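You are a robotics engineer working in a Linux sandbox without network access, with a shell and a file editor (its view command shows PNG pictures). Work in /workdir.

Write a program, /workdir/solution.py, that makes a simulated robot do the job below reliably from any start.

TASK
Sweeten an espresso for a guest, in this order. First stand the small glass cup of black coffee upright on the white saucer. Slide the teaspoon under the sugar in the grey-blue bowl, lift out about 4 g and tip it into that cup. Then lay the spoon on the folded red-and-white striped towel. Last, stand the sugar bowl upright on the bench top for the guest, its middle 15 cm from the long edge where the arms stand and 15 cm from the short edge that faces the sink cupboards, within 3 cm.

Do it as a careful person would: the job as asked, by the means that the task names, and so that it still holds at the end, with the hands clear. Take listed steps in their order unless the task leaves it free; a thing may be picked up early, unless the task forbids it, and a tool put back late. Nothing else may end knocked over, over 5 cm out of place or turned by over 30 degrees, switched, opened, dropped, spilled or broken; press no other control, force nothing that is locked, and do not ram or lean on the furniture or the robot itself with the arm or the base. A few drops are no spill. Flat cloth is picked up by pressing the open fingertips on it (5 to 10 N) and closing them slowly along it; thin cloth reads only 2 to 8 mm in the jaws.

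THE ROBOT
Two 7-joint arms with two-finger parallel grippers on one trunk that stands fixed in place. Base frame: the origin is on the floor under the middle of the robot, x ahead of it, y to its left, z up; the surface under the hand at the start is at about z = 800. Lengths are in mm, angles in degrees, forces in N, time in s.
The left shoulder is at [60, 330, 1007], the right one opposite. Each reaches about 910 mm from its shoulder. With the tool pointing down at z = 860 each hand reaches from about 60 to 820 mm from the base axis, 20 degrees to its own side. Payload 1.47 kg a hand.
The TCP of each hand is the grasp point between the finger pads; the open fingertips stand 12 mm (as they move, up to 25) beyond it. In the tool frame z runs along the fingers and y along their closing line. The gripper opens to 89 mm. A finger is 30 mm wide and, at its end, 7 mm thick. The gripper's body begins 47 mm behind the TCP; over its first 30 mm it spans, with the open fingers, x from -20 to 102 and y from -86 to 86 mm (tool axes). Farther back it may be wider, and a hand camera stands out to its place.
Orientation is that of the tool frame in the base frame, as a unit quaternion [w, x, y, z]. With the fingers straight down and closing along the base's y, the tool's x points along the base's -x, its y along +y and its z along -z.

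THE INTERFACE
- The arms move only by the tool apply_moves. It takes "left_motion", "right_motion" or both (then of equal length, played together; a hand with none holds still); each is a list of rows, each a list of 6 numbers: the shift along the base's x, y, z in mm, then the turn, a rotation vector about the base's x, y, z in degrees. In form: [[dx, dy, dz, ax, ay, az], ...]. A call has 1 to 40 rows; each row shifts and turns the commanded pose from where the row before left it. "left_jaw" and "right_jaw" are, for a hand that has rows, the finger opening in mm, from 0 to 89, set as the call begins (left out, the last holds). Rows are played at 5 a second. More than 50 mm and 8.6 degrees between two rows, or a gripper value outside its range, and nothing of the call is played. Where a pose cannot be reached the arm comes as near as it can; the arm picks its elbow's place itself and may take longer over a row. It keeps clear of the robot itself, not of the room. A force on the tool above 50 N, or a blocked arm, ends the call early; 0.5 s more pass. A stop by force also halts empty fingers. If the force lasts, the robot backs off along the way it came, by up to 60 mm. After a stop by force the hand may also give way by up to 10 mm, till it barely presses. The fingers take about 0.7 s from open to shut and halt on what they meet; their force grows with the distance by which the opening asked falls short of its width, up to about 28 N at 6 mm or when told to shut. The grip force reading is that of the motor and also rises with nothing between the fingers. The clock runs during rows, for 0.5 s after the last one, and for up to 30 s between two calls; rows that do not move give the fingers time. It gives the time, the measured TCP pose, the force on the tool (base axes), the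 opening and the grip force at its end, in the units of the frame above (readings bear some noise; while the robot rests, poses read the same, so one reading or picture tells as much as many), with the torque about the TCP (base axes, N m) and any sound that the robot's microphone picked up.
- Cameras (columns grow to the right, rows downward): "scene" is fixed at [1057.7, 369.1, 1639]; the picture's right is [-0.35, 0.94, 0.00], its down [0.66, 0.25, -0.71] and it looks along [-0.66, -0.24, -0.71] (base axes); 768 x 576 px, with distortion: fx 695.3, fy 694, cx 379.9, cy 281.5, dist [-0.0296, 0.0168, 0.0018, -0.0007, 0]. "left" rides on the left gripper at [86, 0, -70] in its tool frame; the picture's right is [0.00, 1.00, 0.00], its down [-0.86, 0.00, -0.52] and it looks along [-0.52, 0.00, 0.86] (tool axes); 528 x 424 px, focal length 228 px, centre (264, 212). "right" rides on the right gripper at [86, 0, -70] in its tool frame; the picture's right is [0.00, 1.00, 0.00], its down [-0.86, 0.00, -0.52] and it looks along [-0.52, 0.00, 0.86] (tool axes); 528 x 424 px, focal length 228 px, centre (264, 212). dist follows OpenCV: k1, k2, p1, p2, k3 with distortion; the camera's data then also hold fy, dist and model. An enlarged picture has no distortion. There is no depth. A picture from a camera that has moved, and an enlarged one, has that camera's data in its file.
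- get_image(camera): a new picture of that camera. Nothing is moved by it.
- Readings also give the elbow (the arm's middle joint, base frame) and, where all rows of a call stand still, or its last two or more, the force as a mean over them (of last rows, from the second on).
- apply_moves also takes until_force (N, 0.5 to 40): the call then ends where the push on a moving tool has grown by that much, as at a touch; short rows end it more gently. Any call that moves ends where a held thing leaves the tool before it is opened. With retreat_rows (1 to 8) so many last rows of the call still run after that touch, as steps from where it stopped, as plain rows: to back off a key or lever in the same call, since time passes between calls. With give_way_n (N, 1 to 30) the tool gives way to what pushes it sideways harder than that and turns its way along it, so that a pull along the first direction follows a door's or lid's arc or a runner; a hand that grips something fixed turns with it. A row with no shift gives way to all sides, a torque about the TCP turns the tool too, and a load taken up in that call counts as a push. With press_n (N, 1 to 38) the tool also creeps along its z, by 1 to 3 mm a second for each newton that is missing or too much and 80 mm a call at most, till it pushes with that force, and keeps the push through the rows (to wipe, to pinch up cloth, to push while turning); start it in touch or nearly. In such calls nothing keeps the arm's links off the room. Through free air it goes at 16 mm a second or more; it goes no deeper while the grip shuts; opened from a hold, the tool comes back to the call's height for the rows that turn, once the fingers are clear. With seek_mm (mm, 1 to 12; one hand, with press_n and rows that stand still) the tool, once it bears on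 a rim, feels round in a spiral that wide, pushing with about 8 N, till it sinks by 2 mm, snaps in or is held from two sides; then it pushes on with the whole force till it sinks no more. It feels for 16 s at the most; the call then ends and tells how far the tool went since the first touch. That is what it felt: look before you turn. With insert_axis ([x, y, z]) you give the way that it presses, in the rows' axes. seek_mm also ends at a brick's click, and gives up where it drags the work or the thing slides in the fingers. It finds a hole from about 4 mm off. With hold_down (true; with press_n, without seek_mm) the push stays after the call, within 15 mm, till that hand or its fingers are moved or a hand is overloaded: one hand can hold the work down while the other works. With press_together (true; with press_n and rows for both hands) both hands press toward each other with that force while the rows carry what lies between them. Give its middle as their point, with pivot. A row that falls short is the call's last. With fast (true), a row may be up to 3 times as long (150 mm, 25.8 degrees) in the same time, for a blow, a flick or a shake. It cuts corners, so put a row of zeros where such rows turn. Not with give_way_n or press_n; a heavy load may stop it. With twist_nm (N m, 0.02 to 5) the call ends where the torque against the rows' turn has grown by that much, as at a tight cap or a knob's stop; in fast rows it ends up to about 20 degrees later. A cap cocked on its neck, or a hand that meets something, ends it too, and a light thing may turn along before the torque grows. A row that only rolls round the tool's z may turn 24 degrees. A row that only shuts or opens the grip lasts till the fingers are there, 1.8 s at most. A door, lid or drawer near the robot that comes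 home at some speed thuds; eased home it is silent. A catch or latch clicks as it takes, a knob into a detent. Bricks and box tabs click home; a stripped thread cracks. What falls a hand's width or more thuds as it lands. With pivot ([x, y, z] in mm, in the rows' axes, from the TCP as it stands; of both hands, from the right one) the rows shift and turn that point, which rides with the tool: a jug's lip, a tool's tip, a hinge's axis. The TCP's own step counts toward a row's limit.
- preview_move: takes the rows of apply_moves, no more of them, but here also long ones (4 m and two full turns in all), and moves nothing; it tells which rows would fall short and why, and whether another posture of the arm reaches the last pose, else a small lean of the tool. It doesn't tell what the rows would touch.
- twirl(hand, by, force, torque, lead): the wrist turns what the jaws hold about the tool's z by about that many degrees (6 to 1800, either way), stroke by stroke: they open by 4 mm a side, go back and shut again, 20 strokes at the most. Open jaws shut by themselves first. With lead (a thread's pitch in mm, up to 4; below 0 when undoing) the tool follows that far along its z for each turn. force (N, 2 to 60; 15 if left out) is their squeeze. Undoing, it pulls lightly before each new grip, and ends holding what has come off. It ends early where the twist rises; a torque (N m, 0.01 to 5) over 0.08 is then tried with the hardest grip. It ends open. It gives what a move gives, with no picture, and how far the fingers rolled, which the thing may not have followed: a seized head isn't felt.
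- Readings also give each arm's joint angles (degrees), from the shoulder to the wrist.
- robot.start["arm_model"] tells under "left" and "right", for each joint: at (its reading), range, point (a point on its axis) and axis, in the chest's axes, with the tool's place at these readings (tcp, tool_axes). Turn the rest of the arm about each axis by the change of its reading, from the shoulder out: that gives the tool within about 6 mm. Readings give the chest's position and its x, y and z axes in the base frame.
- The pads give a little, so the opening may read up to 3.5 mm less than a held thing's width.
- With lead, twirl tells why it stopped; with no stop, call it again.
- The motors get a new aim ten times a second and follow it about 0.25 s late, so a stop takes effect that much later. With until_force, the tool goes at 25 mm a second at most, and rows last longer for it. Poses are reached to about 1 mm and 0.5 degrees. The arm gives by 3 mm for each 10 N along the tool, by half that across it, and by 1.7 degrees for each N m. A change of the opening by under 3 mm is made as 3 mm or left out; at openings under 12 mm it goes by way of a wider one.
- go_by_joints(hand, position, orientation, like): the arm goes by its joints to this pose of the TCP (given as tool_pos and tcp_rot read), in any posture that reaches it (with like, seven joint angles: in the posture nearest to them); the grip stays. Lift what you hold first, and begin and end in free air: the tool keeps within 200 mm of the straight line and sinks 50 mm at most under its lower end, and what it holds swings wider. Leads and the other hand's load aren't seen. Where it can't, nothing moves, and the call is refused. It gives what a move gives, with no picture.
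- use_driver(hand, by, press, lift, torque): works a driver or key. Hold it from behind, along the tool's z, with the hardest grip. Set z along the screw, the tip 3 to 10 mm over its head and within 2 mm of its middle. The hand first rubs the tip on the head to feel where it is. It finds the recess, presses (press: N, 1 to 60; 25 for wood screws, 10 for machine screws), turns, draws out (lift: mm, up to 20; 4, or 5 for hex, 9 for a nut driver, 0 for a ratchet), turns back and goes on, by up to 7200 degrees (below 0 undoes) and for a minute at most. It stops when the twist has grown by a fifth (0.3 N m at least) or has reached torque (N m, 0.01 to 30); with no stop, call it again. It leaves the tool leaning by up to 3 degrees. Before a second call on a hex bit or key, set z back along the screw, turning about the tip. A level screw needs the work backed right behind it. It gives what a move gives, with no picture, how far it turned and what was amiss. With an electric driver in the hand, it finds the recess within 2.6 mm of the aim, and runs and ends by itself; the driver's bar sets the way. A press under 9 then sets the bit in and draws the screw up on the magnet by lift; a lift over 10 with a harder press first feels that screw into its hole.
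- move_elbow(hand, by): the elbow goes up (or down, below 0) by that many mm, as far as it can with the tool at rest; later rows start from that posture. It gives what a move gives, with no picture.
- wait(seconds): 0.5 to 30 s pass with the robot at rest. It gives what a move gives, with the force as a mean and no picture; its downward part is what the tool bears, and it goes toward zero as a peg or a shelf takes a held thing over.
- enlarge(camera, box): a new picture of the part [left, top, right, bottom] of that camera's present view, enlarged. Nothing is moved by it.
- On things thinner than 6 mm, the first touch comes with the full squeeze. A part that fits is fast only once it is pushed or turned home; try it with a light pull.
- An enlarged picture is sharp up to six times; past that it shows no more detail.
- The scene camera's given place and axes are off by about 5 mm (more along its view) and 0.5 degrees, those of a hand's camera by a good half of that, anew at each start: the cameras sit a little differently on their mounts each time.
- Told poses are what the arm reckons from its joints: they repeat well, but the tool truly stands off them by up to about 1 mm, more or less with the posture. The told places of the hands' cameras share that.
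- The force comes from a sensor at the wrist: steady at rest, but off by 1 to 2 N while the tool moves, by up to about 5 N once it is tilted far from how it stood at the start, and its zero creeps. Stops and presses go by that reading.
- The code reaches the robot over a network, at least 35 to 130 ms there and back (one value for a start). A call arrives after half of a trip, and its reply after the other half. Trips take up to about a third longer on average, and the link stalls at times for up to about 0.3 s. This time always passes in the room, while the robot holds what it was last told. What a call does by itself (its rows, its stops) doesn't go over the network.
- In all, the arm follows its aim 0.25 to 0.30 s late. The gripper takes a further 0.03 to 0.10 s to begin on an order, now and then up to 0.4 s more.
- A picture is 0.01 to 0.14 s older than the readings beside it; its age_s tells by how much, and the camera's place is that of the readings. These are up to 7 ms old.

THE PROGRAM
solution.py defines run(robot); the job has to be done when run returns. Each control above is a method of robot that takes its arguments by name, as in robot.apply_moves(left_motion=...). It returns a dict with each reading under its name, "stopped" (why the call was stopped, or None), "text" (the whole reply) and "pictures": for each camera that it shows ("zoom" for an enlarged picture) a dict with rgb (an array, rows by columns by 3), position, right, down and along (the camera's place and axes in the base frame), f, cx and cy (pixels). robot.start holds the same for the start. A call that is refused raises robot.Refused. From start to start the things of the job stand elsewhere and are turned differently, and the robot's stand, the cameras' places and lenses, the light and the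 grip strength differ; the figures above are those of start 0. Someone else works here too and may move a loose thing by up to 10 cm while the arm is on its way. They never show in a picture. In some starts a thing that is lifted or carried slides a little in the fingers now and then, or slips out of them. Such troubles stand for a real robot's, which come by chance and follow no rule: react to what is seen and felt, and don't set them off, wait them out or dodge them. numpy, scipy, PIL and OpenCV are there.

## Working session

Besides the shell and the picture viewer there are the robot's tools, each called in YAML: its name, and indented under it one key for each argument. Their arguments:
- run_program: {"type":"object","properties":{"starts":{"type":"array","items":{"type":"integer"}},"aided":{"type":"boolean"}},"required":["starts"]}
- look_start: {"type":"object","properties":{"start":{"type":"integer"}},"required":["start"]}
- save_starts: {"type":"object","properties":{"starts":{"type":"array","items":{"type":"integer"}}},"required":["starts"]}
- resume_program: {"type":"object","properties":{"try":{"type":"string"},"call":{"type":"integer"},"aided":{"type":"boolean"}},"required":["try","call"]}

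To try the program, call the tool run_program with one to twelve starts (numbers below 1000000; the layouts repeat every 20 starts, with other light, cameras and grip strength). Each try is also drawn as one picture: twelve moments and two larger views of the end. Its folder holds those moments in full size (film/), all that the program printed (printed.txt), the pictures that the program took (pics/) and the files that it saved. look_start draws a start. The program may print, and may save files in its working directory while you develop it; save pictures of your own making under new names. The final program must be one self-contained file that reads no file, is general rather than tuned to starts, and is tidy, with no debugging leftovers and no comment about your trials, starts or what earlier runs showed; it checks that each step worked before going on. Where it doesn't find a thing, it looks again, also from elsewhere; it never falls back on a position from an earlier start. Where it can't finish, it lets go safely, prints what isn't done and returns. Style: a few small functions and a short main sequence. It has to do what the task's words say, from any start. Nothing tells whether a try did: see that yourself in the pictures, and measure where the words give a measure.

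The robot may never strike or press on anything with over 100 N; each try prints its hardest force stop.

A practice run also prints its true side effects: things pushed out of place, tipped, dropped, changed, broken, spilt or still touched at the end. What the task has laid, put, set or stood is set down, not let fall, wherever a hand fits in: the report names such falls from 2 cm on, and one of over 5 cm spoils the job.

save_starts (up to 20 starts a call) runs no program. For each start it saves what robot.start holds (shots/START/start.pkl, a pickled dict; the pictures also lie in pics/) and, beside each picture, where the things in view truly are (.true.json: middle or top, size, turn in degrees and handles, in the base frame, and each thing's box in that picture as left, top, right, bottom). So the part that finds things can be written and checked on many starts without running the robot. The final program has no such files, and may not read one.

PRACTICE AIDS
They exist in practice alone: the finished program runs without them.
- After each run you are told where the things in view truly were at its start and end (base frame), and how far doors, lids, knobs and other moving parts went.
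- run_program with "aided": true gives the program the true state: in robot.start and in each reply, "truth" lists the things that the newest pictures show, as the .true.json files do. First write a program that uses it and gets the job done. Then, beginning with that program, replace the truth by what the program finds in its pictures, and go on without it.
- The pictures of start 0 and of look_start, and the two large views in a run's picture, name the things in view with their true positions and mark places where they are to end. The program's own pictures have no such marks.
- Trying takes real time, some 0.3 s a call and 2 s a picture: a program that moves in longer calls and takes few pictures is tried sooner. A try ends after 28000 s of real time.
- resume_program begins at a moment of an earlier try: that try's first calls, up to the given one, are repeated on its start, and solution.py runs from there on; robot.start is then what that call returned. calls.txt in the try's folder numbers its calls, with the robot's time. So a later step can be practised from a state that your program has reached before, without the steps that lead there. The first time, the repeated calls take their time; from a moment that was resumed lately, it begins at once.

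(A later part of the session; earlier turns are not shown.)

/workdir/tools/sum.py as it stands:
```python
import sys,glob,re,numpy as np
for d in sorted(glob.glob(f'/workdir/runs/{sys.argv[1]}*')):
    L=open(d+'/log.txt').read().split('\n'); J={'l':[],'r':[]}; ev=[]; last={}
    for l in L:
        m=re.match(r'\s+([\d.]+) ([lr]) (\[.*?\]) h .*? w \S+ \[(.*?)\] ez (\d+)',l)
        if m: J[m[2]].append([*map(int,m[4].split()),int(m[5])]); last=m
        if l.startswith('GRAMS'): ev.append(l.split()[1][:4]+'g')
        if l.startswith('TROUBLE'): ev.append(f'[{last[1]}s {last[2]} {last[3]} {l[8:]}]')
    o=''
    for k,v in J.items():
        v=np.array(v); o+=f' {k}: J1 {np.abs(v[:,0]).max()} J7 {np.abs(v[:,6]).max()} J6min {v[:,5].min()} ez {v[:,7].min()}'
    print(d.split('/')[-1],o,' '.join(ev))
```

run_program:
  starts: [300,301,302,303,304,305,306,307,308,309,310,311]
  aided: true

```text
start 300: the program ran to its end; ended at 350 s after 192 calls; force stops 0; side effects: none; picture: runs/037_start300/film.png
truly, at the start (base frame, mm): small glass cup middle [565.0, 483.0, 838.0], turned 179.0 degrees; saucer middle [457.0, 331.0, 810.0], turned 73.0 degrees; teaspoon middle [334.0, -188.0, 807.0], turned -165.0 degrees; sugar bowl middle [400.0, -50.0, 883.0], turned -90.0 degrees; folded tea towel middle [604.0, -31.0, 808.0], turned -61.0 degrees; coffee bench front top [420.0, 520.0, 800.0], turned -90.0 degrees; sugar box middle [400.0, -50.0, 827.0], turned -90.0 degrees; milk spout middle [832.0, 232.0, 979.0], turned to 0.0 degrees (shut 0.0, open 75.0); froth dial middle [842.0, 186.0, 1029.0], turned to 60.0 degrees (shut -60.0, open 60.0)
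truly, at the end (base frame, mm): small glass cup middle [451.0, 341.0, 844.0], turned 130.0 degrees; saucer middle [457.0, 331.0, 810.0], turned 73.0 degrees; teaspoon middle [607.0, -26.0, 824.0], turned 49.0 degrees; sugar bowl middle [427.0, -280.0, 829.0], turned -88.0 degrees; folded tea towel middle [604.0, -31.0, 808.0], turned -61.0 degrees; coffee bench front top [420.0, 520.0, 800.0], turned -90.0 degrees; sugar box middle [400.0, -50.0, 827.0], turned -90.0 degrees; decaf coffee capsule middle [774.0, -116.0, 818.0], turned 55.0 degrees; steel waste bowl middle [820.0, -320.0, 835.0], turned -90.0 degrees; used dark coffee capsule middle [817.0, -301.0, 817.0], turned -90.0 degrees; used mild coffee capsule middle [824.0, -340.0, 817.0], turned -20.0 degrees; vanilla coffee capsule middle [822.0, -169.0, 818.0], turned 105.0 degrees; double-wall glass mug middle [807.0, 463.0, 852.0], turned -6.0 degrees; used vanilla coffee capsule middle [617.0, 687.0, 814.0], turned -86.0 degrees; decaf coffee capsule middle [823.0, -118.0, 818.0], turned -180.0 degrees; milk spout middle [832.0, 232.0, 979.0], turned to 0.0 degrees (shut 0.0, open 75.0)
truly, parts that move: milk spout turns from 0 (shut) to 75 (open) degrees: 0 at the start, 0 to 0 on the way, 0 at the end; froth dial turns from -60 (shut) to 60 (open) degrees: 60 at the start, 60 to 60 on the way, 60 at the end; latte machine capsule lid turns from 0 (shut) to 85 (open) degrees: -0 at the start, -0 to -0 on the way, -0 at the end; frother button slides from 0 (shut) to 2 (open) mm: -0 at the start, -0 to -0 on the way, -0 at the end
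The spoon slipped out of the right hand.
The spoon slipped out of the right hand.
The job is done.

start 301: the program ran to its end; ended at 230 s after 127 calls; force stops 0; side effects: none; picture: runs/037_start301/film.png
truly, at the start (base frame, mm): small glass cup middle [655.0, 415.0, 838.0], turned 42.0 degrees; saucer middle [492.0, 102.0, 810.0], turned -170.0 degrees; teaspoon middle [419.0, -369.0, 807.0], turned 37.0 degrees; sugar bowl middle [450.0, -100.0, 883.0], turned -90.0 degrees; folded tea towel middle [653.0, -144.0, 808.0], turned 61.0 degrees; coffee bench front top [470.0, 470.0, 800.0], turned -90.0 degrees; cup size dial middle [682.0, 695.0, 1063.0], turned to -50.0 degrees (shut -50.0, open 50.0); folding cup shelf middle [651.0, 779.0, 945.0], turned to 92.0 degrees (shut 0.0, open 92.0); steam wand middle [721.0, 708.0, 940.0], turned to 0.0 degrees (shut 0.0, open 72.0); steam machine capsule lid middle [727.0, 758.0, 1105.0], turned to -0.0 degrees (shut 0.0, open 100.0); used vanilla coffee capsule middle [667.0, 637.0, 814.0], turned -86.0 degrees; steam machine drip tray middle [692.0, 733.0, 828.0], turned -55.0 degrees; sugar box middle [450.0, -100.0, 827.0], turned -90.0 degrees; double-wall glass mug middle [801.0, 634.0, 852.0], turned 56.0 degrees; steam espresso machine middle [814.0, 818.0, 956.0], turned -55.0 degrees
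truly, at the end (base frame, mm): small glass cup middle [504.0, 106.0, 844.0], turned 23.0 degrees; saucer middle [492.0, 102.0, 810.0], turned -170.0 degrees; teaspoon middle [658.0, -147.0, 824.0], turned 17.0 degrees; sugar bowl middle [483.0, -331.0, 829.0], turned -90.0 degrees; folded tea towel middle [653.0, -145.0, 808.0], turned 61.0 degrees; coffee bench front top [470.0, 470.0, 800.0], turned -90.0 degrees; sugar box middle [450.0, -100.0, 827.0], turned -90.0 degrees; steel waste bowl middle [870.0, -370.0, 835.0], turned -90.0 degrees; decaf coffee capsule middle [824.0, -166.0, 818.0], turned 55.0 degrees; used dark coffee capsule middle [867.0, -351.0, 817.0], turned -90.0 degrees; cup size dial middle [682.0, 695.0, 1063.0], turned to -50.0 degrees (shut -50.0, open 50.0); used mild coffee capsule middle [874.0, -390.0, 817.0], turned -20.0 degrees; vanilla coffee capsule middle [872.0, -219.0, 818.0], turned 105.0 degrees; used vanilla coffee capsule middle [667.0, 637.0, 814.0], turned -86.0 degrees; decaf coffee capsule middle [873.0, -168.0, 818.0], turned -180.0 degrees; wooden capsule tray middle [875.0, -145.0, 809.0], turned -93.0 degrees
truly, parts that move: cup size dial turns from -50 (shut) to 50 (open) degrees: -50 at the start, -50 to -50 on the way, -50 at the end; folding cup shelf turns from 0 (shut) to 92 (open) degrees: 92 at the start, 92 to 92 on the way, 92 at the end; steam wand turns from 0 (shut) to 72 (open) degrees: 0 at the start, 0 to 0 on the way, 0 at the end; steam machine capsule lid turns from 0 (shut) to 100 (open) degrees: -0 at the start, -0 to -0 on the way, -0 at the end; froth dial turns from -60 (shut) to 60 (open) degrees: 60 at the start, 60 to 60 on the way, 60 at the end; latte machine capsule lid turns from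 0 (shut) to 85 (open) degrees: -0 at the start, -0 to -0 on the way, -0 at the end
The job is done.

start 302: the program ran to its end; ended at 231 s after 127 calls; force stops 0; side effects: none; picture: runs/037_start302/film.png
truly, at the start (base frame, mm): small glass cup middle [771.0, 165.0, 838.0], turned 20.0 degrees; saucer middle [475.0, 120.0, 810.0], turned 160.0 degrees; teaspoon middle [591.0, -328.0, 807.0], turned -25.0 degrees; sugar bowl middle [500.0, -100.0, 883.0], turned -90.0 degrees; folded tea towel middle [720.0, -138.0, 808.0], turned 177.0 degrees; coffee bench front top [520.0, 470.0, 800.0], turned -90.0 degrees; sugar box middle [500.0, -100.0, 827.0], turned -90.0 degrees; used vanilla coffee capsule middle [717.0, 637.0, 814.0], turned -86.0 degrees; steam wand middle [771.0, 707.0, 940.0], turned to 0.0 degrees (shut 0.0, open 72.0)
truly, at the end (base frame, mm): small glass cup middle [488.0, 125.0, 844.0], turned 23.0 degrees; saucer middle [475.0, 120.0, 810.0], turned 160.0 degrees; teaspoon middle [718.0, -137.0, 824.0], turned 16.0 degrees; sugar bowl middle [531.0, -331.0, 829.0], turned -88.0 degrees; folded tea towel middle [720.0, -139.0, 808.0], turned 177.0 degrees; sugar box middle [500.0, -100.0, 827.0], turned -90.0 degrees; decaf coffee capsule middle [874.0, -166.0, 818.0], turned 55.0 degrees; steel waste bowl middle [920.0, -370.0, 835.0], turned -90.0 degrees; used mild coffee capsule middle [924.0, -390.0, 817.0], turned -20.0 degrees; vanilla coffee capsule middle [922.0, -219.0, 818.0], turned 105.0 degrees; decaf coffee capsule middle [923.0, -168.0, 818.0], turned -180.0 degrees; wooden capsule tray middle [925.0, -145.0, 809.0], turned -93.0 degrees; dark coffee capsule middle [883.0, -71.0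, 818.0], turned -38.0 degrees; used vanilla coffee capsule middle [717.0, 637.0, 814.0], turned -86.0 degrees; vanilla coffee capsule middle [968.0, -219.0, 818.0], turned -101.0 degrees; mild coffee capsule middle [927.0, -119.0, 818.0], turned 104.0 degrees
truly, parts that move: steam wand turns from 0 (shut) to 72 (open) degrees: 0 at the start, 0 to 0 on the way, 0 at the end; milk spout turns from 0 (shut) to 75 (open) degrees: 0 at the start, 0 to 0 on the way, 0 at the end
The job is done.

start 303: the program ran to its end; ended at 248 s after 134 calls; force stops 0; side effects: none; picture: runs/037_start303/film.png
truly, at the start (base frame, mm): small glass cup middle [757.0, 427.0, 838.0], turned 67.0 degrees; saucer middle [519.0, 310.0, 810.0], turned 59.0 degrees; teaspoon middle [577.0, -353.0, 807.0], turned 29.0 degrees; sugar bowl middle [500.0, -100.0, 883.0], turned -90.0 degrees; folded tea towel middle [718.0, -115.0, 808.0], turned 28.0 degrees; coffee bench front top [520.0, 470.0, 800.0], turned -90.0 degrees; sugar box middle [500.0, -100.0, 827.0], turned -90.0 degrees; folding cup shelf middle [701.0, 778.0, 945.0], turned to 92.0 degrees (shut 0.0, open 92.0)
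truly, at the end (base frame, mm): small glass cup middle [526.0, 320.0, 844.0], turned 65.0 degrees; saucer middle [519.0, 310.0, 810.0], turned 59.0 degrees; teaspoon middle [715.0, -116.0, 824.0], turned 18.0 degrees; sugar bowl middle [530.0, -327.0, 829.0], turned -91.0 degrees; folded tea towel middle [718.0, -115.0, 808.0], turned 28.0 degrees; coffee bench front top [520.0, 470.0, 800.0], turned -90.0 degrees; sugar box middle [500.0, -100.0, 827.0], turned -90.0 degrees; decaf coffee capsule middle [874.0, -166.0, 818.0], turned 55.0 degrees; steel waste bowl middle [920.0, -370.0, 835.0], turned -90.0 degrees; used dark coffee capsule middle [917.0, -351.0, 817.0], turned -90.0 degrees; used mild coffee capsule middle [924.0, -390.0, 817.0], turned -20.0 degrees; vanilla coffee capsule middle [922.0, -219.0, 818.0], turned 105.0 degrees; decaf coffee capsule middle [923.0, -168.0, 818.0], turned -180.0 degrees; wooden capsule tray middle [925.0, -145.0, 809.0], turned -93.0 degrees; dark coffee capsule middle [883.0, -71.0, 818.0], turned -38.0 degrees; used vanilla coffee capsule middle [717.0, 637.0, 814.0], turned -86.0 degrees
truly, parts that move: folding cup shelf turns from 0 (shut) to 92 (open) degrees: 92 at the start, 92 to 92 on the way, 92 at the end; milk spout turns from 0 (shut) to 75 (open) degrees: 0 at the start, 0 to 0 on the way, 0 at the end; froth dial turns from -60 (shut) to 60 (open) degrees: 60 at the start, 60 to 60 on the way, 60 at the end; latte machine capsule lid turns from 0 (shut) to 85 (open) degrees: -0 at the start, -0 to -0 on the way, -0 at the end
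The job is done.

start 304: the program ran to its end; ended at 251 s after 136 calls; force stops 0; side effects: none; picture: runs/037_start304/film.png
truly, at the start (base frame, mm): small glass cup middle [615.0, 347.0, 838.0], turned 23.0 degrees; saucer middle [408.0, 219.0, 810.0], turned -77.0 degrees; teaspoon middle [435.0, -428.0, 807.0], turned 114.0 degrees; sugar bowl middle [450.0, -100.0, 883.0], turned -90.0 degrees; folded tea towel middle [673.0, 42.0, 808.0], turned 29.0 degrees; coffee bench front top [470.0, 470.0, 800.0], turned -90.0 degrees; sugar box middle [450.0, -100.0, 827.0], turned -90.0 degrees
truly, at the end (base frame, mm): small glass cup middle [419.0, 228.0, 844.0], turned 51.0 degrees; saucer middle [408.0, 219.0, 810.0], turned -77.0 degrees; teaspoon middle [651.0, 31.0, 823.0], turned 31.0 degrees; sugar bowl middle [478.0, -326.0, 829.0], turned -90.0 degrees; folded tea towel middle [673.0, 42.0, 808.0], turned 29.0 degrees; coffee bench front top [470.0, 470.0, 800.0], turned -90.0 degrees; sugar box middle [450.0, -100.0, 827.0], turned -90.0 degrees; decaf coffee capsule middle [824.0, -166.0, 818.0], turned 55.0 degrees; steel waste bowl middle [870.0, -370.0, 835.0], turned -90.0 degrees; vanilla coffee capsule middle [872.0, -219.0, 818.0], turned 105.0 degrees; used vanilla coffee capsule middle [667.0, 637.0, 814.0], turned -86.0 degrees; decaf coffee capsule middle [873.0, -168.0, 818.0], turned -180.0 degrees; wooden capsule tray middle [875.0, -145.0, 809.0], turned -93.0 degrees; dark coffee capsule middle [833.0, -71.0, 818.0], turned -38.0 degrees; mild coffee capsule middle [877.0, -119.0, 818.0], turned 104.0 degrees; double-wall glass mug middle [857.0, 413.0, 852.0], turned -6.0 degrees
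truly, parts that move: milk spout turns from 0 (shut) to 75 (open) degrees: 0 at the start, 0 to 0 on the way, 0 at the end; froth dial turns from -60 (shut) to 60 (open) degrees: 60 at the start, 60 to 60 on the way, 60 at the end; latte machine capsule lid turns from 0 (shut) to 85 (open) degrees: -0 at the start, -0 to -0 on the way, -0 at the end; frother button slides from 0 (shut) to 2 (open) mm: -0 at the start, -0 to -0 on the way, -0 at the end
The job is done.

start 305: the program ran to its end; ended at 477 s after 282 calls; force stops 0; side effects: none; picture: runs/037_start305/film.png
truly, at the start (base frame, mm): small glass cup middle [638.0, 425.0, 838.0], turned -84.0 degrees; saucer middle [526.0, 150.0, 810.0], turned 82.0 degrees; teaspoon middle [442.0, -181.0, 807.0], turned -164.0 degrees; sugar bowl middle [450.0, -50.0, 883.0], turned -90.0 degrees; folded tea towel middle [660.0, -259.0, 808.0], turned 24.0 degrees; coffee bench front top [470.0, 520.0, 800.0], turned -90.0 degrees; sugar box middle [450.0, -50.0, 827.0], turned -90.0 degrees; cup size dial middle [682.0, 745.0, 1063.0], turned to -50.0 degrees (shut -50.0, open 50.0); steam machine brew button middle [688.0, 747.0, 1031.0], slid to -0.0 (shut 0.0, open 2.0); folding cup shelf middle [651.0, 828.0, 945.0], turned to 92.0 degrees (shut 0.0, open 92.0); used vanilla coffee capsule middle [667.0, 687.0, 814.0], turned -86.0 degrees; steam wand middle [721.0, 757.0, 940.0], turned to 0.0 degrees (shut 0.0, open 72.0); steam machine capsule lid middle [727.0, 807.0, 1105.0], turned to -0.0 degrees (shut 0.0, open 100.0)
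truly, at the end (base frame, mm): small glass cup middle [518.0, 141.0, 844.0], turned -134.0 degrees; saucer middle [526.0, 150.0, 810.0], turned 82.0 degrees; teaspoon middle [662.0, -259.0, 824.0], turned 7.0 degrees; sugar bowl middle [484.0, -279.0, 829.0], turned -92.0 degrees; folded tea towel middle [660.0, -260.0, 808.0], turned 24.0 degrees; sugar box middle [450.0, -50.0, 827.0], turned -90.0 degrees; decaf coffee capsule middle [824.0, -116.0, 818.0], turned 55.0 degrees; steel waste bowl middle [870.0, -320.0, 835.0], turned -90.0 degrees; used dark coffee capsule middle [867.0, -301.0, 817.0], turned -90.0 degrees; used mild coffee capsule middle [874.0, -340.0, 817.0], turned -20.0 degrees; vanilla coffee capsule middle [872.0, -169.0, 818.0], turned 105.0 degrees; decaf coffee capsule middle [873.0, -118.0, 818.0], turned -180.0 degrees; cup size dial middle [682.0, 745.0, 1063.0], turned to -50.0 degrees (shut -50.0, open 50.0); wooden capsule tray middle [875.0, -95.0, 809.0], turned -93.0 degrees; dark coffee capsule middle [833.0, -21.0, 818.0], turned -38.0 degrees; steam machine brew button middle [688.0, 747.0, 1031.0], slid to -0.0 (shut 0.0, open 2.0)
truly, parts that move: cup size dial turns from -50 (shut) to 50 (open) degrees: -50 at the start, -50 to -50 on the way, -50 at the end; steam machine brew button slides from 0 (shut) to 2 (open) mm: -0 at the start, -0 to -0 on the way, -0 at the end; folding cup shelf turns from 0 (shut) to 92 (open) degrees: 92 at the start, 92 to 92 on the way, 92 at the end; steam wand turns from 0 (shut) to 72 (open) degrees: 0 at the start, 0 to 0 on the way, 0 at the end; steam machine capsule lid turns from 0 (shut) to 100 (open) degrees: -0 at the start, -0 to -0 on the way, -0 at the end; froth dial turns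 from -60 (shut) to 60 (open) degrees: 60 at the start, 60 to 60 on the way, 60 at the end; latte machine capsule lid turns from 0 (shut) to 85 (open) degrees: -0 at the start, -0 to -0 on the way, -0 at the end; espresso button slides from 0 (shut) to 2 (open) mm: -0 at the start, -0 to -0 on the way, -0 at the end
The spoon slipped out of the right hand.
The spoon slipped out of the left hand.
The spoon slipped out of the right hand.
The job is done.

start 306: the program ran to its end; ended at 227 s after 125 calls; force stops 0; side effects: none; picture: runs/037_start306/film.png
truly, at the start (base frame, mm): small glass cup middle [674.0, 202.0, 838.0], turned -161.0 degrees; saucer middle [504.0, 395.0, 810.0], turned -171.0 degrees; teaspoon middle [445.0, -350.0, 807.0], turned -55.0 degrees; sugar bowl middle [450.0, -50.0, 883.0], turned -90.0 degrees; folded tea towel middle [665.0, -143.0, 808.0], turned 9.0 degrees; coffee bench front top [470.0, 520.0, 800.0], turned -90.0 degrees; steam wand middle [721.0, 758.0, 940.0], turned to 0.0 degrees (shut 0.0, open 72.0); used vanilla coffee capsule middle [667.0, 687.0, 814.0], turned -86.0 degrees; steam machine drip tray middle [692.0, 783.0, 828.0], turned -55.0 degrees; sugar box middle [450.0, -50.0, 827.0], turned -90.0 degrees; double-wall glass mug middle [801.0, 684.0, 852.0], turned 56.0 degrees; steam espresso machine middle [814.0, 868.0, 956.0], turned -55.0 degrees
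truly, at the end (base frame, mm): small glass cup middle [499.0, 385.0, 844.0], turned -126.0 degrees; saucer middle [504.0, 395.0, 810.0], turned -171.0 degrees; teaspoon middle [663.0, -141.0, 824.0], turned 18.0 degrees; sugar bowl middle [484.0, -277.0, 829.0], turned -90.0 degrees; folded tea towel middle [665.0, -143.0, 808.0], turned 9.0 degrees; coffee bench front top [470.0, 520.0, 800.0], turned -90.0 degrees; sugar box middle [450.0, -50.0, 827.0], turned -90.0 degrees; decaf coffee capsule middle [824.0, -116.0, 818.0], turned 55.0 degrees; steel waste bowl middle [870.0, -320.0, 835.0], turned -90.0 degrees; used mild coffee capsule middle [874.0, -340.0, 817.0], turned -20.0 degrees; vanilla coffee capsule middle [872.0, -169.0, 818.0], turned 105.0 degrees; decaf coffee capsule middle [873.0, -118.0, 818.0], turned -180.0 degrees; wooden capsule tray middle [875.0, -95.0, 809.0], turned -93.0 degrees; dark coffee capsule middle [833.0, -21.0, 818.0], turned -38.0 degrees; vanilla coffee capsule middle [918.0, -168.0, 818.0], turned -101.0 degrees; mild coffee capsule middle [877.0, -69.0, 818.0], turned 104.0 degrees
truly, parts that move: steam wand turns from 0 (shut) to 72 (open) degrees: 0 at the start, 0 to 0 on the way, 0 at the end; milk spout turns from 0 (shut) to 75 (open) degrees: 0 at the start, 0 to 0 on the way, 0 at the end; froth dial turns from -60 (shut) to 60 (open) degrees: 60 at the start, 60 to 60 on the way, 60 at the end; latte machine capsule lid turns from 0 (shut) to 85 (open) degrees: -0 at the start, -0 to -0 on the way, -0 at the end; frother button slides from 0 (shut) to 2 (open) mm: -0 at the start, -0 to -0 on the way, -0 at the end; latte button slides from 0 (shut) to 2 (open) mm: -0 at the start, -0 to -0 on the way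, -0 at the end; long coffee button slides from 0 (shut) to 2 (open) mm: -0 at the start, -0 to -0 on the way, -0 at the end
The job is done.

start 307: the program ran to its end; ended at 281 s after 148 calls; force stops 0; side effects: none; picture: runs/037_start307/film.png
truly, at the start (base frame, mm): small glass cup middle [700.0, 472.0, 838.0], turned -160.0 degrees; saucer middle [433.0, 385.0, 810.0], turned 20.0 degrees; teaspoon middle [412.0, -246.0, 807.0], turned 156.0 degrees; sugar bowl middle [450.0, -50.0, 883.0], turned -90.0 degrees; folded tea towel middle [647.0, -90.0, 808.0], turned 5.0 degrees; coffee bench front top [470.0, 520.0, 800.0], turned -90.0 degrees; sugar box middle [450.0, -50.0, 827.0], turned -90.0 degrees; folding cup shelf middle [651.0, 828.0, 945.0], turned to 92.0 degrees (shut 0.0, open 92.0); used vanilla coffee capsule middle [667.0, 687.0, 814.0], turned -86.0 degrees; steam wand middle [721.0, 757.0, 940.0], turned to 0.0 degrees (shut 0.0, open 72.0)
truly, at the end (base frame, mm): small glass cup middle [425.0, 374.0, 844.0], turned -122.0 degrees; saucer middle [433.0, 385.0, 810.0], turned 20.0 degrees; teaspoon middle [651.0, -101.0, 824.0], turned 9.0 degrees; sugar bowl middle [483.0, -280.0, 829.0], turned -91.0 degrees; folded tea towel middle [647.0, -90.0, 808.0], turned 5.0 degrees; coffee bench front top [470.0, 520.0, 800.0], turned -90.0 degrees; sugar box middle [450.0, -50.0, 827.0], turned -90.0 degrees; decaf coffee capsule middle [824.0, -116.0, 818.0], turned 55.0 degrees; steel waste bowl middle [870.0, -320.0, 835.0], turned -90.0 degrees; used mild coffee capsule middle [874.0, -340.0, 817.0], turned -20.0 degrees; vanilla coffee capsule middle [872.0, -169.0, 818.0], turned 105.0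 degrees; decaf coffee capsule middle [873.0, -118.0, 818.0], turned -180.0 degrees; wooden capsule tray middle [875.0, -95.0, 809.0], turned -93.0 degrees; dark coffee capsule middle [833.0, -21.0, 818.0], turned -38.0 degrees; vanilla coffee capsule middle [918.0, -169.0, 818.0], turned -101.0 degrees; used vanilla coffee capsule middle [667.0, 687.0, 814.0], turned -86.0 degrees
truly, parts that move: folding cup shelf turns from 0 (shut) to 92 (open) degrees: 92 at the start, 92 to 92 on the way, 92 at the end; steam wand turns from 0 (shut) to 72 (open) degrees: 0 at the start, 0 to 0 on the way, 0 at the end; milk spout turns from 0 (shut) to 75 (open) degrees: 0 at the start, 0 to 0 on the way, 0 at the end; froth dial turns from -60 (shut) to 60 (open) degrees: 60 at the start, 60 to 60 on the way, 60 at the end; latte machine capsule lid turns from 0 (shut) to 85 (open) degrees: -0 at the start, -0 to -0 on the way, -0 at the end; frother button slides from 0 (shut) to 2 (open) mm: -0 at the start, -0 to -0 on the way, -0 at the end
The left arm could not change its posture.
The job is done.

start 308: the program ran to its end; ended at 236 s after 128 calls; force stops 0; side effects: none; picture: runs/037_start308/film.png
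truly, at the start (base frame, mm): small glass cup middle [676.0, 284.0, 838.0], turned 164.0 degrees; saucer middle [455.0, 337.0, 810.0], turned 49.0 degrees; teaspoon middle [584.0, -365.0, 807.0], turned 42.0 degrees; sugar bowl middle [450.0, -50.0, 883.0], turned -90.0 degrees; folded tea towel middle [646.0, -136.0, 808.0], turned 149.0 degrees; coffee bench front top [470.0, 520.0, 800.0], turned -90.0 degrees; sugar box middle [450.0, -50.0, 827.0], turned -90.0 degrees; cup size dial middle [682.0, 745.0, 1063.0], turned to -50.0 degrees (shut -50.0, open 50.0); steam machine brew button middle [688.0, 747.0, 1031.0], slid to -0.0 (shut 0.0, open 2.0); folding cup shelf middle [651.0, 829.0, 945.0], turned to 92.0 degrees (shut 0.0, open 92.0); steam machine capsule lid middle [727.0, 808.0, 1105.0], turned to -0.0 degrees (shut 0.0, open 100.0); steam wand middle [721.0, 758.0, 940.0], turned to 0.0 degrees (shut 0.0, open 72.0)
truly, at the end (base frame, mm): small glass cup middle [447.0, 346.0, 844.0], turned 136.0 degrees; saucer middle [455.0, 337.0, 810.0], turned 49.0 degrees; teaspoon middle [650.0, -134.0, 824.0], turned 18.0 degrees; sugar bowl middle [485.0, -279.0, 829.0], turned -89.0 degrees; folded tea towel middle [646.0, -136.0, 808.0], turned 149.0 degrees; coffee bench front top [470.0, 520.0, 800.0], turned -90.0 degrees; sugar box middle [450.0, -50.0, 827.0], turned -90.0 degrees; decaf coffee capsule middle [824.0, -116.0, 818.0], turned 55.0 degrees; steel waste bowl middle [870.0, -320.0, 835.0], turned -90.0 degrees; used dark coffee capsule middle [867.0, -301.0, 817.0], turned -90.0 degrees; used mild coffee capsule middle [874.0, -340.0, 817.0], turned -20.0 degrees; vanilla coffee capsule middle [872.0, -169.0, 818.0], turned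 105.0 degrees; decaf coffee capsule middle [873.0, -118.0, 818.0], turned -180.0 degrees; cup size dial middle [682.0, 745.0, 1063.0], turned to -50.0 degrees (shut -50.0, open 50.0); wooden capsule tray middle [875.0, -95.0, 809.0], turned -93.0 degrees; dark coffee capsule middle [833.0, -21.0, 818.0], turned -38.0 degrees
truly, parts that move: cup size dial turns from -50 (shut) to 50 (open) degrees: -50 at the start, -50 to -50 on the way, -50 at the end; steam machine brew button slides from 0 (shut) to 2 (open) mm: -0 at the start, -0 to -0 on the way, -0 at the end; folding cup shelf turns from 0 (shut) to 92 (open) degrees: 92 at the start, 92 to 92 on the way, 92 at the end; steam machine capsule lid turns from 0 (shut) to 100 (open) degrees: -0 at the start, -0 to -0 on the way, -0 at the end; steam wand turns from 0 (shut) to 72 (open) degrees: 0 at the start, 0 to 0 on the way, 0 at the end; froth dial turns from -60 (shut) to 60 (open) degrees: 60 at the start, 60 to 60 on the way, 60 at the end; latte machine capsule lid turns from 0 (shut) to 85 (open) degrees: -0 at the start, -0 to -0 on the way, -0 at the end; espresso button slides from 0 (shut) to 2 (open) mm: -0 at the start, -0 to -0 on the way, -0 at the end
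The job is done.

start 309: the program ran to its end; ended at 617 s after 323 calls; force stops 0; side effects: none; picture: runs/037_start309/film.png
truly, at the start (base frame, mm): small glass cup middle [717.0, 223.0, 838.0], turned -173.0 degrees; saucer middle [384.0, 318.0, 810.0], turned -17.0 degrees; teaspoon middle [407.0, -302.0, 807.0], turned 172.0 degrees; sugar bowl middle [400.0, -50.0, 883.0], turned -90.0 degrees; folded tea towel middle [619.0, -71.0, 808.0], turned -84.0 degrees; coffee bench front top [420.0, 520.0, 800.0], turned -90.0 degrees; sugar box middle [400.0, -50.0, 827.0], turned -90.0 degrees; cup size dial middle [632.0, 745.0, 1063.0], turned to -50.0 degrees (shut -50.0, open 50.0); steam machine brew button middle [638.0, 747.0, 1031.0], slid to -0.0 (shut 0.0, open 2.0); folding cup shelf middle [601.0, 828.0, 945.0], turned to 92.0 degrees (shut 0.0, open 92.0); steam wand middle [671.0, 757.0, 940.0], turned to 0.0 degrees (shut 0.0, open 72.0); used vanilla coffee capsule middle [617.0, 687.0, 814.0], turned -86.0 degrees
truly, at the end (base frame, mm): small glass cup middle [381.0, 307.0, 844.0], turned -103.0 degrees; saucer middle [384.0, 318.0, 810.0], turned -17.0 degrees; teaspoon middle [620.0, -71.0, 824.0], turned 25.0 degrees; sugar bowl middle [427.0, -280.0, 829.0], turned -92.0 degrees; folded tea towel middle [619.0, -72.0, 808.0], turned -83.0 degrees; coffee bench front top [420.0, 520.0, 800.0], turned -90.0 degrees; sugar box middle [400.0, -50.0, 827.0], turned -90.0 degrees; decaf coffee capsule middle [774.0, -116.0, 818.0], turned 55.0 degrees; steel waste bowl middle [820.0, -320.0, 835.0], turned -90.0 degrees; used dark coffee capsule middle [817.0, -301.0, 817.0], turned -90.0 degrees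; used mild coffee capsule middle [824.0, -340.0, 817.0], turned -20.0 degrees; vanilla coffee capsule middle [822.0, -169.0, 818.0], turned 105.0 degrees; cup size dial middle [632.0, 745.0, 1063.0], turned to -50.0 degrees (shut -50.0, open 50.0); double-wall glass mug middle [807.0, 463.0, 852.0], turned -6.0 degrees; used vanilla coffee capsule middle [617.0, 687.0, 814.0], turned -86.0 degrees; decaf coffee capsule middle [823.0, -118.0, 818.0], turned -180.0 degrees
truly, parts that move: cup size dial turns from -50 (shut) to 50 (open) degrees: -50 at the start, -50 to -50 on the way, -50 at the end; steam machine brew button slides from 0 (shut) to 2 (open) mm: -0 at the start, -0 to -0 on the way, -0 at the end; folding cup shelf turns from 0 (shut) to 92 (open) degrees: 92 at the start, 92 to 92 on the way, 92 at the end; steam wand turns from 0 (shut) to 72 (open) degrees: 0 at the start, 0 to 0 on the way, 0 at the end; froth dial turns from -60 (shut) to 60 (open) degrees: 60 at the start, 60 to 60 on the way, 60 at the end; latte machine capsule lid turns from 0 (shut) to 85 (open) degrees: -0 at the start, -0 to -0 on the way, -0 at the end; frother button slides from 0 (shut) to 2 (open) mm: -0 at the start, -0 to -0 on the way, -0 at the end; espresso button slides from 0 (shut) to 2 (open) mm: -0 at the start, -0 to -0 on the way, -0 at the end
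The spoon slipped out of the right hand.
No spoonful came near enough to 4 g.
The spoon slipped out of the left hand.
The job is done.

start 310: the program ran to its end; ended at 299 s after 198 calls; force stops 0; side effects: none; picture: runs/037_start310/film.png
truly, at the start (base frame, mm): small glass cup middle [660.0, 314.0, 838.0], turned 130.0 degrees; saucer middle [360.0, 441.0, 810.0], turned 174.0 degrees; teaspoon middle [396.0, -306.0, 807.0], turned -3.0 degrees; sugar bowl middle [400.0, 0.0, 883.0], turned -90.0 degrees; folded tea towel middle [602.0, -39.0, 808.0], turned -108.0 degrees; coffee bench front top [420.0, 570.0, 800.0], turned -90.0 degrees; sugar box middle [400.0, 0.0, 827.0], turned -90.0 degrees; steam machine brew button middle [638.0, 797.0, 1031.0], slid to -0.0 (shut 0.0, open 2.0); decaf coffee capsule middle [774.0, -66.0, 818.0], turned 55.0 degrees; used vanilla coffee capsule middle [618.0, 737.0, 814.0], turned -86.0 degrees; steam wand middle [671.0, 807.0, 940.0], turned to 0.0 degrees (shut 0.0, open 72.0); dark coffee capsule middle [783.0, 29.0, 818.0], turned -38.0 degrees; vanilla coffee capsule middle [822.0, -119.0, 818.0], turned 105.0 degrees; decaf coffee capsule middle [823.0, -68.0, 818.0], turned -180.0 degrees; mild coffee capsule middle [827.0, -19.0, 818.0], turned 104.0 degrees; wooden capsule tray middle [825.0, -45.0, 809.0], turned -93.0 degrees
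truly, at the end (base frame, mm): small glass cup middle [362.0, 453.0, 844.0], turned 89.0 degrees; saucer middle [360.0, 441.0, 810.0], turned 174.0 degrees; teaspoon middle [600.0, -43.0, 824.0], turned 28.0 degrees; sugar bowl middle [425.0, -231.0, 829.0], turned -88.0 degrees; folded tea towel middle [602.0, -39.0, 808.0], turned -108.0 degrees; coffee bench front top [420.0, 570.0, 800.0], turned -90.0 degrees; sugar box middle [400.0, 0.0, 827.0], turned -90.0 degrees; decaf coffee capsule middle [774.0, -66.0, 818.0], turned 55.0 degrees; steel waste bowl middle [820.0, -270.0, 835.0], turned -90.0 degrees; used dark coffee capsule middle [817.0, -251.0, 817.0], turned -90.0 degrees; used mild coffee capsule middle [824.0, -290.0, 817.0], turned -20.0 degrees; vanilla coffee capsule middle [822.0, -119.0, 818.0], turned 105.0 degrees; milk spout middle [832.0, 282.0, 979.0], turned to 0.0 degrees (shut 0.0, open 75.0); double-wall glass mug middle [807.0, 513.0, 852.0], turned -6.0 degrees; decaf coffee capsule middle [823.0, -68.0, 818.0], turned -180.0 degrees; froth dial middle [842.0, 236.0, 1029.0], turned to 60.0 degrees (shut -60.0, open 60.0)
truly, parts that move: steam machine brew button slides from 0 (shut) to 2 (open) mm: -0 at the start, -0 to -0 on the way, -0 at the end; steam wand turns from 0 (shut) to 72 (open) degrees: 0 at the start, 0 to 0 on the way, 0 at the end; milk spout turns from 0 (shut) to 75 (open) degrees: 0 at the start, 0 to 0 on the way, 0 at the end; froth dial turns from -60 (shut) to 60 (open) degrees: 60 at the start, 60 to 60 on the way, 60 at the end; latte machine capsule lid turns from 0 (shut) to 85 (open) degrees: -0 at the start, -0 to -0 on the way, -0 at the end; frother button slides from 0 (shut) to 2 (open)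 mm: -0 at the start, -0 to -0 on the way, -0 at the end
The cup was lost from sight.
The cup was lost from sight.
The cup was lost from sight.
The cup was lost from sight.
The cup was lost from sight.
The cup was lost from sight.
The job is done.

start 311: the program ran to its end; ended at 294 s after 159 calls; force stops 0; side effects: none; picture: runs/037_start311/film.png
truly, at the start (base frame, mm): small glass cup middle [776.0, 287.0, 838.0], turned -167.0 degrees; saucer middle [537.0, 363.0, 810.0], turned 168.0 degrees; teaspoon middle [404.0, -266.0, 807.0], turned 92.0 degrees; sugar bowl middle [500.0, -100.0, 883.0], turned -90.0 degrees; folded tea towel middle [690.0, -117.0, 808.0], turned -109.0 degrees; coffee bench front top [520.0, 470.0, 800.0], turned -90.0 degrees; sugar box middle [500.0, -100.0, 827.0], turned -90.0 degrees; cup size dial middle [732.0, 695.0, 1063.0], turned to -50.0 degrees (shut -50.0, open 50.0); steam machine brew button middle [738.0, 697.0, 1031.0], slid to -0.0 (shut 0.0, open 2.0); folding cup shelf middle [701.0, 779.0, 945.0], turned to 92.0 degrees (shut 0.0, open 92.0)
truly, at the end (base frame, mm): small glass cup middle [528.0, 355.0, 844.0], turned -141.0 degrees; saucer middle [537.0, 363.0, 810.0], turned 168.0 degrees; teaspoon middle [690.0, -117.0, 824.0], turned 19.0 degrees; sugar bowl middle [528.0, -325.0, 829.0], turned -90.0 degrees; folded tea towel middle [690.0, -116.0, 808.0], turned -110.0 degrees; sugar box middle [500.0, -100.0, 827.0], turned -90.0 degrees; decaf coffee capsule middle [874.0, -166.0, 818.0], turned 55.0 degrees; steel waste bowl middle [920.0, -370.0, 835.0], turned -90.0 degrees; vanilla coffee capsule middle [922.0, -219.0, 818.0], turned 105.0 degrees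; cup size dial middle [732.0, 695.0, 1063.0], turned to -50.0 degrees (shut -50.0, open 50.0); decaf coffee capsule middle [923.0, -168.0, 818.0], turned -180.0 degrees; steam machine brew button middle [738.0, 697.0, 1031.0], slid to -0.0 (shut 0.0, open 2.0); used vanilla coffee capsule middle [717.0, 637.0, 814.0], turned -86.0 degrees; wooden capsule tray middle [925.0, -145.0, 809.0], turned -93.0 degrees; dark coffee capsule middle [883.0, -71.0, 818.0], turned -38.0 degrees; vanilla coffee capsule middle [968.0, -218.0, 818.0], turned -101.0 degrees
truly, parts that move: cup size dial turns from -50 (shut) to 50 (open) degrees: -50 at the start, -50 to -50 on the way, -50 at the end; steam machine brew button slides from 0 (shut) to 2 (open) mm: -0 at the start, -0 to -0 on the way, -0 at the end; folding cup shelf turns from 0 (shut) to 92 (open) degrees: 92 at the start, 92 to 92 on the way, 92 at the end; froth dial turns from -60 (shut) to 60 (open) degrees: 60 at the start, 60 to 60 on the way, 60 at the end; frother button slides from 0 (shut) to 2 (open) mm: -0 at the start, -0 to -0 on the way, -0 at the end; latte machine capsule lid turns from 0 (shut) to 85 (open) degrees: -0 at the start, -0 to -0 on the way, -0 at the end; steam wand turns from 0 (shut) to 72 (open) degrees: 0 at the start, 0 to 0 on the way, 0 at the end
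The job is done.
```

```bash
cd /workdir && python3 tools/sum.py 037; echo; grep -n -B12 -A14 -m1 TROUBLE runs/037_start307/log.txt | cut -c1-200; echo; grep -n -B22 -A14 -m1 TROUBLE runs/037_start310/log.txt | cut -c1-200
```

```text
037_start300  l: J1 114 J7 137 J6min 3 ez 1220 r: J1 51 J7 162 J6min 36 ez 1222 [85.4s r [ 425. -280.  848.] the spoon slipped out of the right hand] 3.31g 3.45g [266.4s r [ 447. -281.  865.] the spoon slipped out of the right hand]
037_start301  l: J1 109 J7 134 J6min 3 ez 1148 r: J1 52 J7 147 J6min 36 ez 1225 3.99g
037_start302  l: J1 161 J7 130 J6min 11 ez 1157 r: J1 58 J7 151 J6min 37 ez 1176 3.96g
037_start303  l: J1 142 J7 130 J6min 8 ez 1158 r: J1 54 J7 151 J6min 37 ez 1171 4.59g
037_start304  l: J1 126 J7 140 J6min 11 ez 1180 r: J1 106 J7 148 J6min 37 ez 1171 3.30g 4.09g
037_start305  l: J1 120 J7 139 J6min 20 ez 1206 r: J1 110 J7 167 J6min 31 ez 1205 [112.9s r [ 481. -279.  848.] the spoon slipped out of the right hand] [177.5s l [ 457. -149.  969.] the spoon slipped out of the left hand] [291.4s r [ 483. -278.  848.] the spoon slipped out of the right hand] 3.67g
037_start306  l: J1 120 J7 142 J6min 10 ez 1162 r: J1 54 J7 142 J6min 36 ez 1221 3.76g
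037_start307  l: J1 148 J7 134 J6min 9 ez 1205 r: J1 65 J7 146 J6min 37 ez 1218 4.28g [177.0s l [352. 473. 995.] the left arm could not change its posture]
037_start308  l: J1 118 J7 128 J6min 10 ez 1196 r: J1 54 J7 142 J6min 37 ez 1229 4.13g
037_start309  l: J1 122 J7 145 J6min 2 ez 1096 r: J1 72 J7 154 J6min 36 ez 1211 [107.1s r [ 426. -279.  848.] the spoon slipped out of the right hand] 3.14g 3.16g 1.67g 1.04g 1.61g 1.23g [333.7s l [ 399.   35. 1062.] no spoonful came near enough to 4 g] [417.5s l [ 403. -233.  919.] the spoon slipped out of the left hand] 3.83g
037_start310  l: J1 122 J7 132 J6min 7 ez 1173 r: J1 55 J7 133 J6min 36 ez 1234 3.09g 4.23g [171.8s l [276. 517. 944.] the cup was lost from sight] [182.0s l [276. 518. 943.] the cup was lost from sight] [188.2s l [275. 518. 943.] the cup was lost from sight] [194.3s l [275. 518. 943.] the cup was lost from sight] [200.4s l [275. 518. 943.] the cup was lost from sight] [206.5s l [275. 519. 943.] the cup was lost from sight]
037_start311  l: J1 97 J7 130 J6min 18 ez 1161 r: J1 95 J7 151 J6min 17 ez 1196 3.25g 4.07g

144-   166.1 l [352. 473. 943.] h -48 F [-0.2, -0.2, -0.2] w 8.9 [  -2  -25  -60  152   45   68 -133] ez 1284 
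145-   rec 27 held_spoonZ
146-   fit 0.61 of 0.25 [ 0.   0.6  0.   0.  -0.3  1.4]
147-SEE held_spoon [1.  0.3 0. ] [ 0.  -0.9 -1.8] 0.22 [-1.2  0.  -0.6]
148-STEP lay_spoon
149-   171.8 r [ 579. -155. 1048.] h 19 F [0.8, 0.7, 1.8] w 88.8 [ 27  -6  -8 121  -2  37   1] ez 1304 
150-   rec 28 towel
151-   towel size (140.0499267578125, 157.7857208251953)
152-SEE towel [648.5 -91.5 816. ] 0 err [ 1.5 -1.5]
153-   175.5 r [ 495. -408.  996.] h -65 F [-0.3, 0.0, 0.2] w 23.8 [  2  10 -25 101  23  92  38] ez 1287 
154-   177.0 l [352. 473. 995.] h -48 F [-0.5, -0.4, -0.3] w 8.9 [  -7  -32  -52  149   41   70 -123] ez 1272 
155-BY JOINTS from [  -7  -32  -52  149   41   70 -123]
156:TROUBLE the left arm could not change its posture
157-   178.3 r [ 495. -408.  996.] h -65 F [-0.3, 0.3, 0.1] w 35.6 [  2  10 -25 101  23  92  38] ez 1287 
158-   179.7 r [ 505. -429. 1040.] h -65 F [-0.6, 0.1, -0.6] w 35.6 [  0  13 -26  90  23 100  38] ez 1281 
159-   180.6 r [ 505. -429. 1039.] h -65 F [-0.5, 0.4, -0.2] w 35.6 [  0  13 -26  90  23 100  38] ez 1281 
160-   184.4 r [ 464. -422. 1048.] h 33 F [0.5, 0.8, 1.2] w 88.8 [ 21 -34 -37 136   1  52 -48] ez 1274 
161-BY JOINTS from [ 21 -34 -37 136   1  52 -48]
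162-   186.2 r [ 463. -423. 1048.] h 32 F [0.5, 0.7, 1.3] w 88.8 [ 13 -31 -31 136   7  52 -53] ez 1282 
163-   187.1 l [352. 473. 995.] h -48 F [-0.6, -0.3, -0.2] w 8.9 [  -7  -32  -52  149   41   70 -123] ez 1272 
164-BY JOINTS from [  -7  -32  -52  149   41   70 -123]
165-   191.9 l [ 460. -233. 1052.] h -65 F [-0.4, -0.1, -0.2] w 8.9 [100  29 -58  92  48  42 -41] ez 1249 
166-   194.7 l [ 460. -233.  882.] h -65 F [-0.5, -0.2, -0.5] w 8.9 [ 90  39 -41 100  71  25 -62] ez 1210 
167-   195.6 l [ 459. -233.  882.] h -66 F [-0.5, -0.1, -0.5] w 8.9 [ 91  39 -41 100  71  25 -62] ez 1210 
168-   196.9 l [ 458. -228.  882.] h -65 F [-0.6, 0.0, -0.3] w 8.9 [  84   34  -30  103  108   17 -100] ez 1223 
169-   198.0 l [ 458. -228.  860.] h -65 F [-0.5, 0.1, -0.3] w 8.9 [  83   37  -30  102  115   18 -106] ez 1213 
170-   200.8 l [ 457. -228.  843.] h -65 F [-0.7, -0.4, 1.0] w 8.9 [  83   39  -30  101  118   19 -109] ez 1206 stopped in row 11 (left hand): the force on the tool changed by as much as was a

154-   160.7 l [389. 107. 933.] h -86 F [0.5, -1.6, -1.2] w 8.8 [  34  -10  -24  144   57   62 -103] ez 1304 
155-   rec 28 heapZ
156-   fit 0.5 of 0.3 [0.1 0.  0.  0.  0.2 0. ]
157-   heap area 147.0625 87.2889232635498 254.50285888671874
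158-SEE heap [ 0.2 -0.  -0.4] [0.  0.2 0. ] 4.31 [-0.7 -1.8  1.4]
159-GRAMS 4.234375 pitch 35.6878125
160-   163.4 l [400. 111. 943.] h -90 F [0.1, -2.2, -1.1] w 8.8 [  34  -11  -28  147   70   64 -128] ez 1304 
161-   165.0 r [ 308. -172. 1014.] h 180 F [0.3, 0.5, 0.0] w 88.8 [  49  -46   -8  149  -15   69 -133] ez 1246 
162-   171.8 l [276. 517. 944.] h -41 F [-0.7, -2.3, 1.5] w 8.8 [ -11  -30  -66  150   31   74 -123] ez 1271 
163-   rec 29 cupZ
164-   fit 0.3 of 0.3 [-4.4  3.1  0.   0.   0.   0. ]
165-   rec 30 cup
166-   fit 0.15 of 0.08 [ 98.9 -97.6   0.    0.    0.    0. ]
167-   rec 31 cupZ
168-   fit 0.27 of 0.3 [2.1 1.7 0.  0.  0.  0. ]
169-   fit 0.12 of 0.08 [10.3 12.7  0.   0.   0.   0. ]
170-   rec 32 cupZ
171-   fit 0.17 of 0.3 [ 2.1 -3.7  0.   0.   0.   0. ]
172-   fit 0.09 of 0.08 [ 31.1 -87.7   0.    0.    0.    0. ]
173-   rec 33 cupZ
174-   fit 0.2 of 0.3 [ 5.4 -6.6  0.   0.   0.   0. ]
175-SEE cup None
176:TROUBLE the cup was lost from sight
177-   174.6 r [ 308. -171. 1014.] h 180 F [0.4, 0.4, -0.3] w 88.8 [  49  -46   -8  149  -15   69 -132] ez 1247 
178-   179.4 r [ 463. -424. 1048.] h 33 F [-0.7, 1.3, -0.4] w 88.8 [  8 -29 -27 136  11  53 -56] ez 1286 
179-BY JOINTS from [  8 -29 -27 136  11  53 -56]
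180-   181.2 r [ 464. -423. 1048.] h 33 F [-0.2, 1.5, -0.1] w 88.8 [ 13 -30 -31 136   7  52 -53] ez 1282 
181-STEP sweeten
182-   182.0 l [276. 518. 943.] h -41 F [-0.5, -2.0, 1.7] w 8.8 [ -11  -30  -67  150   31   74 -124] ez 1272 
183-   rec 34 cupZ
184-   fit 0.29 of 0.3 [-4.4  2.9  0.   0.   0.   0. ]
185-   rec 35 cup
186-   fit 0.14 of 0.08 [ 98.7 -98.7   0.    0.    0.    0. ]
187-   rec 36 cupZ
188-   fit 0.26 of 0.3 [-4.9  4.8  0.   0.   0.   0. ]
189-   fit 0.12 of 0.08 [ 9.9 13.   0.   0.   0.   0. ]
190-   rec 37 cupZ
```

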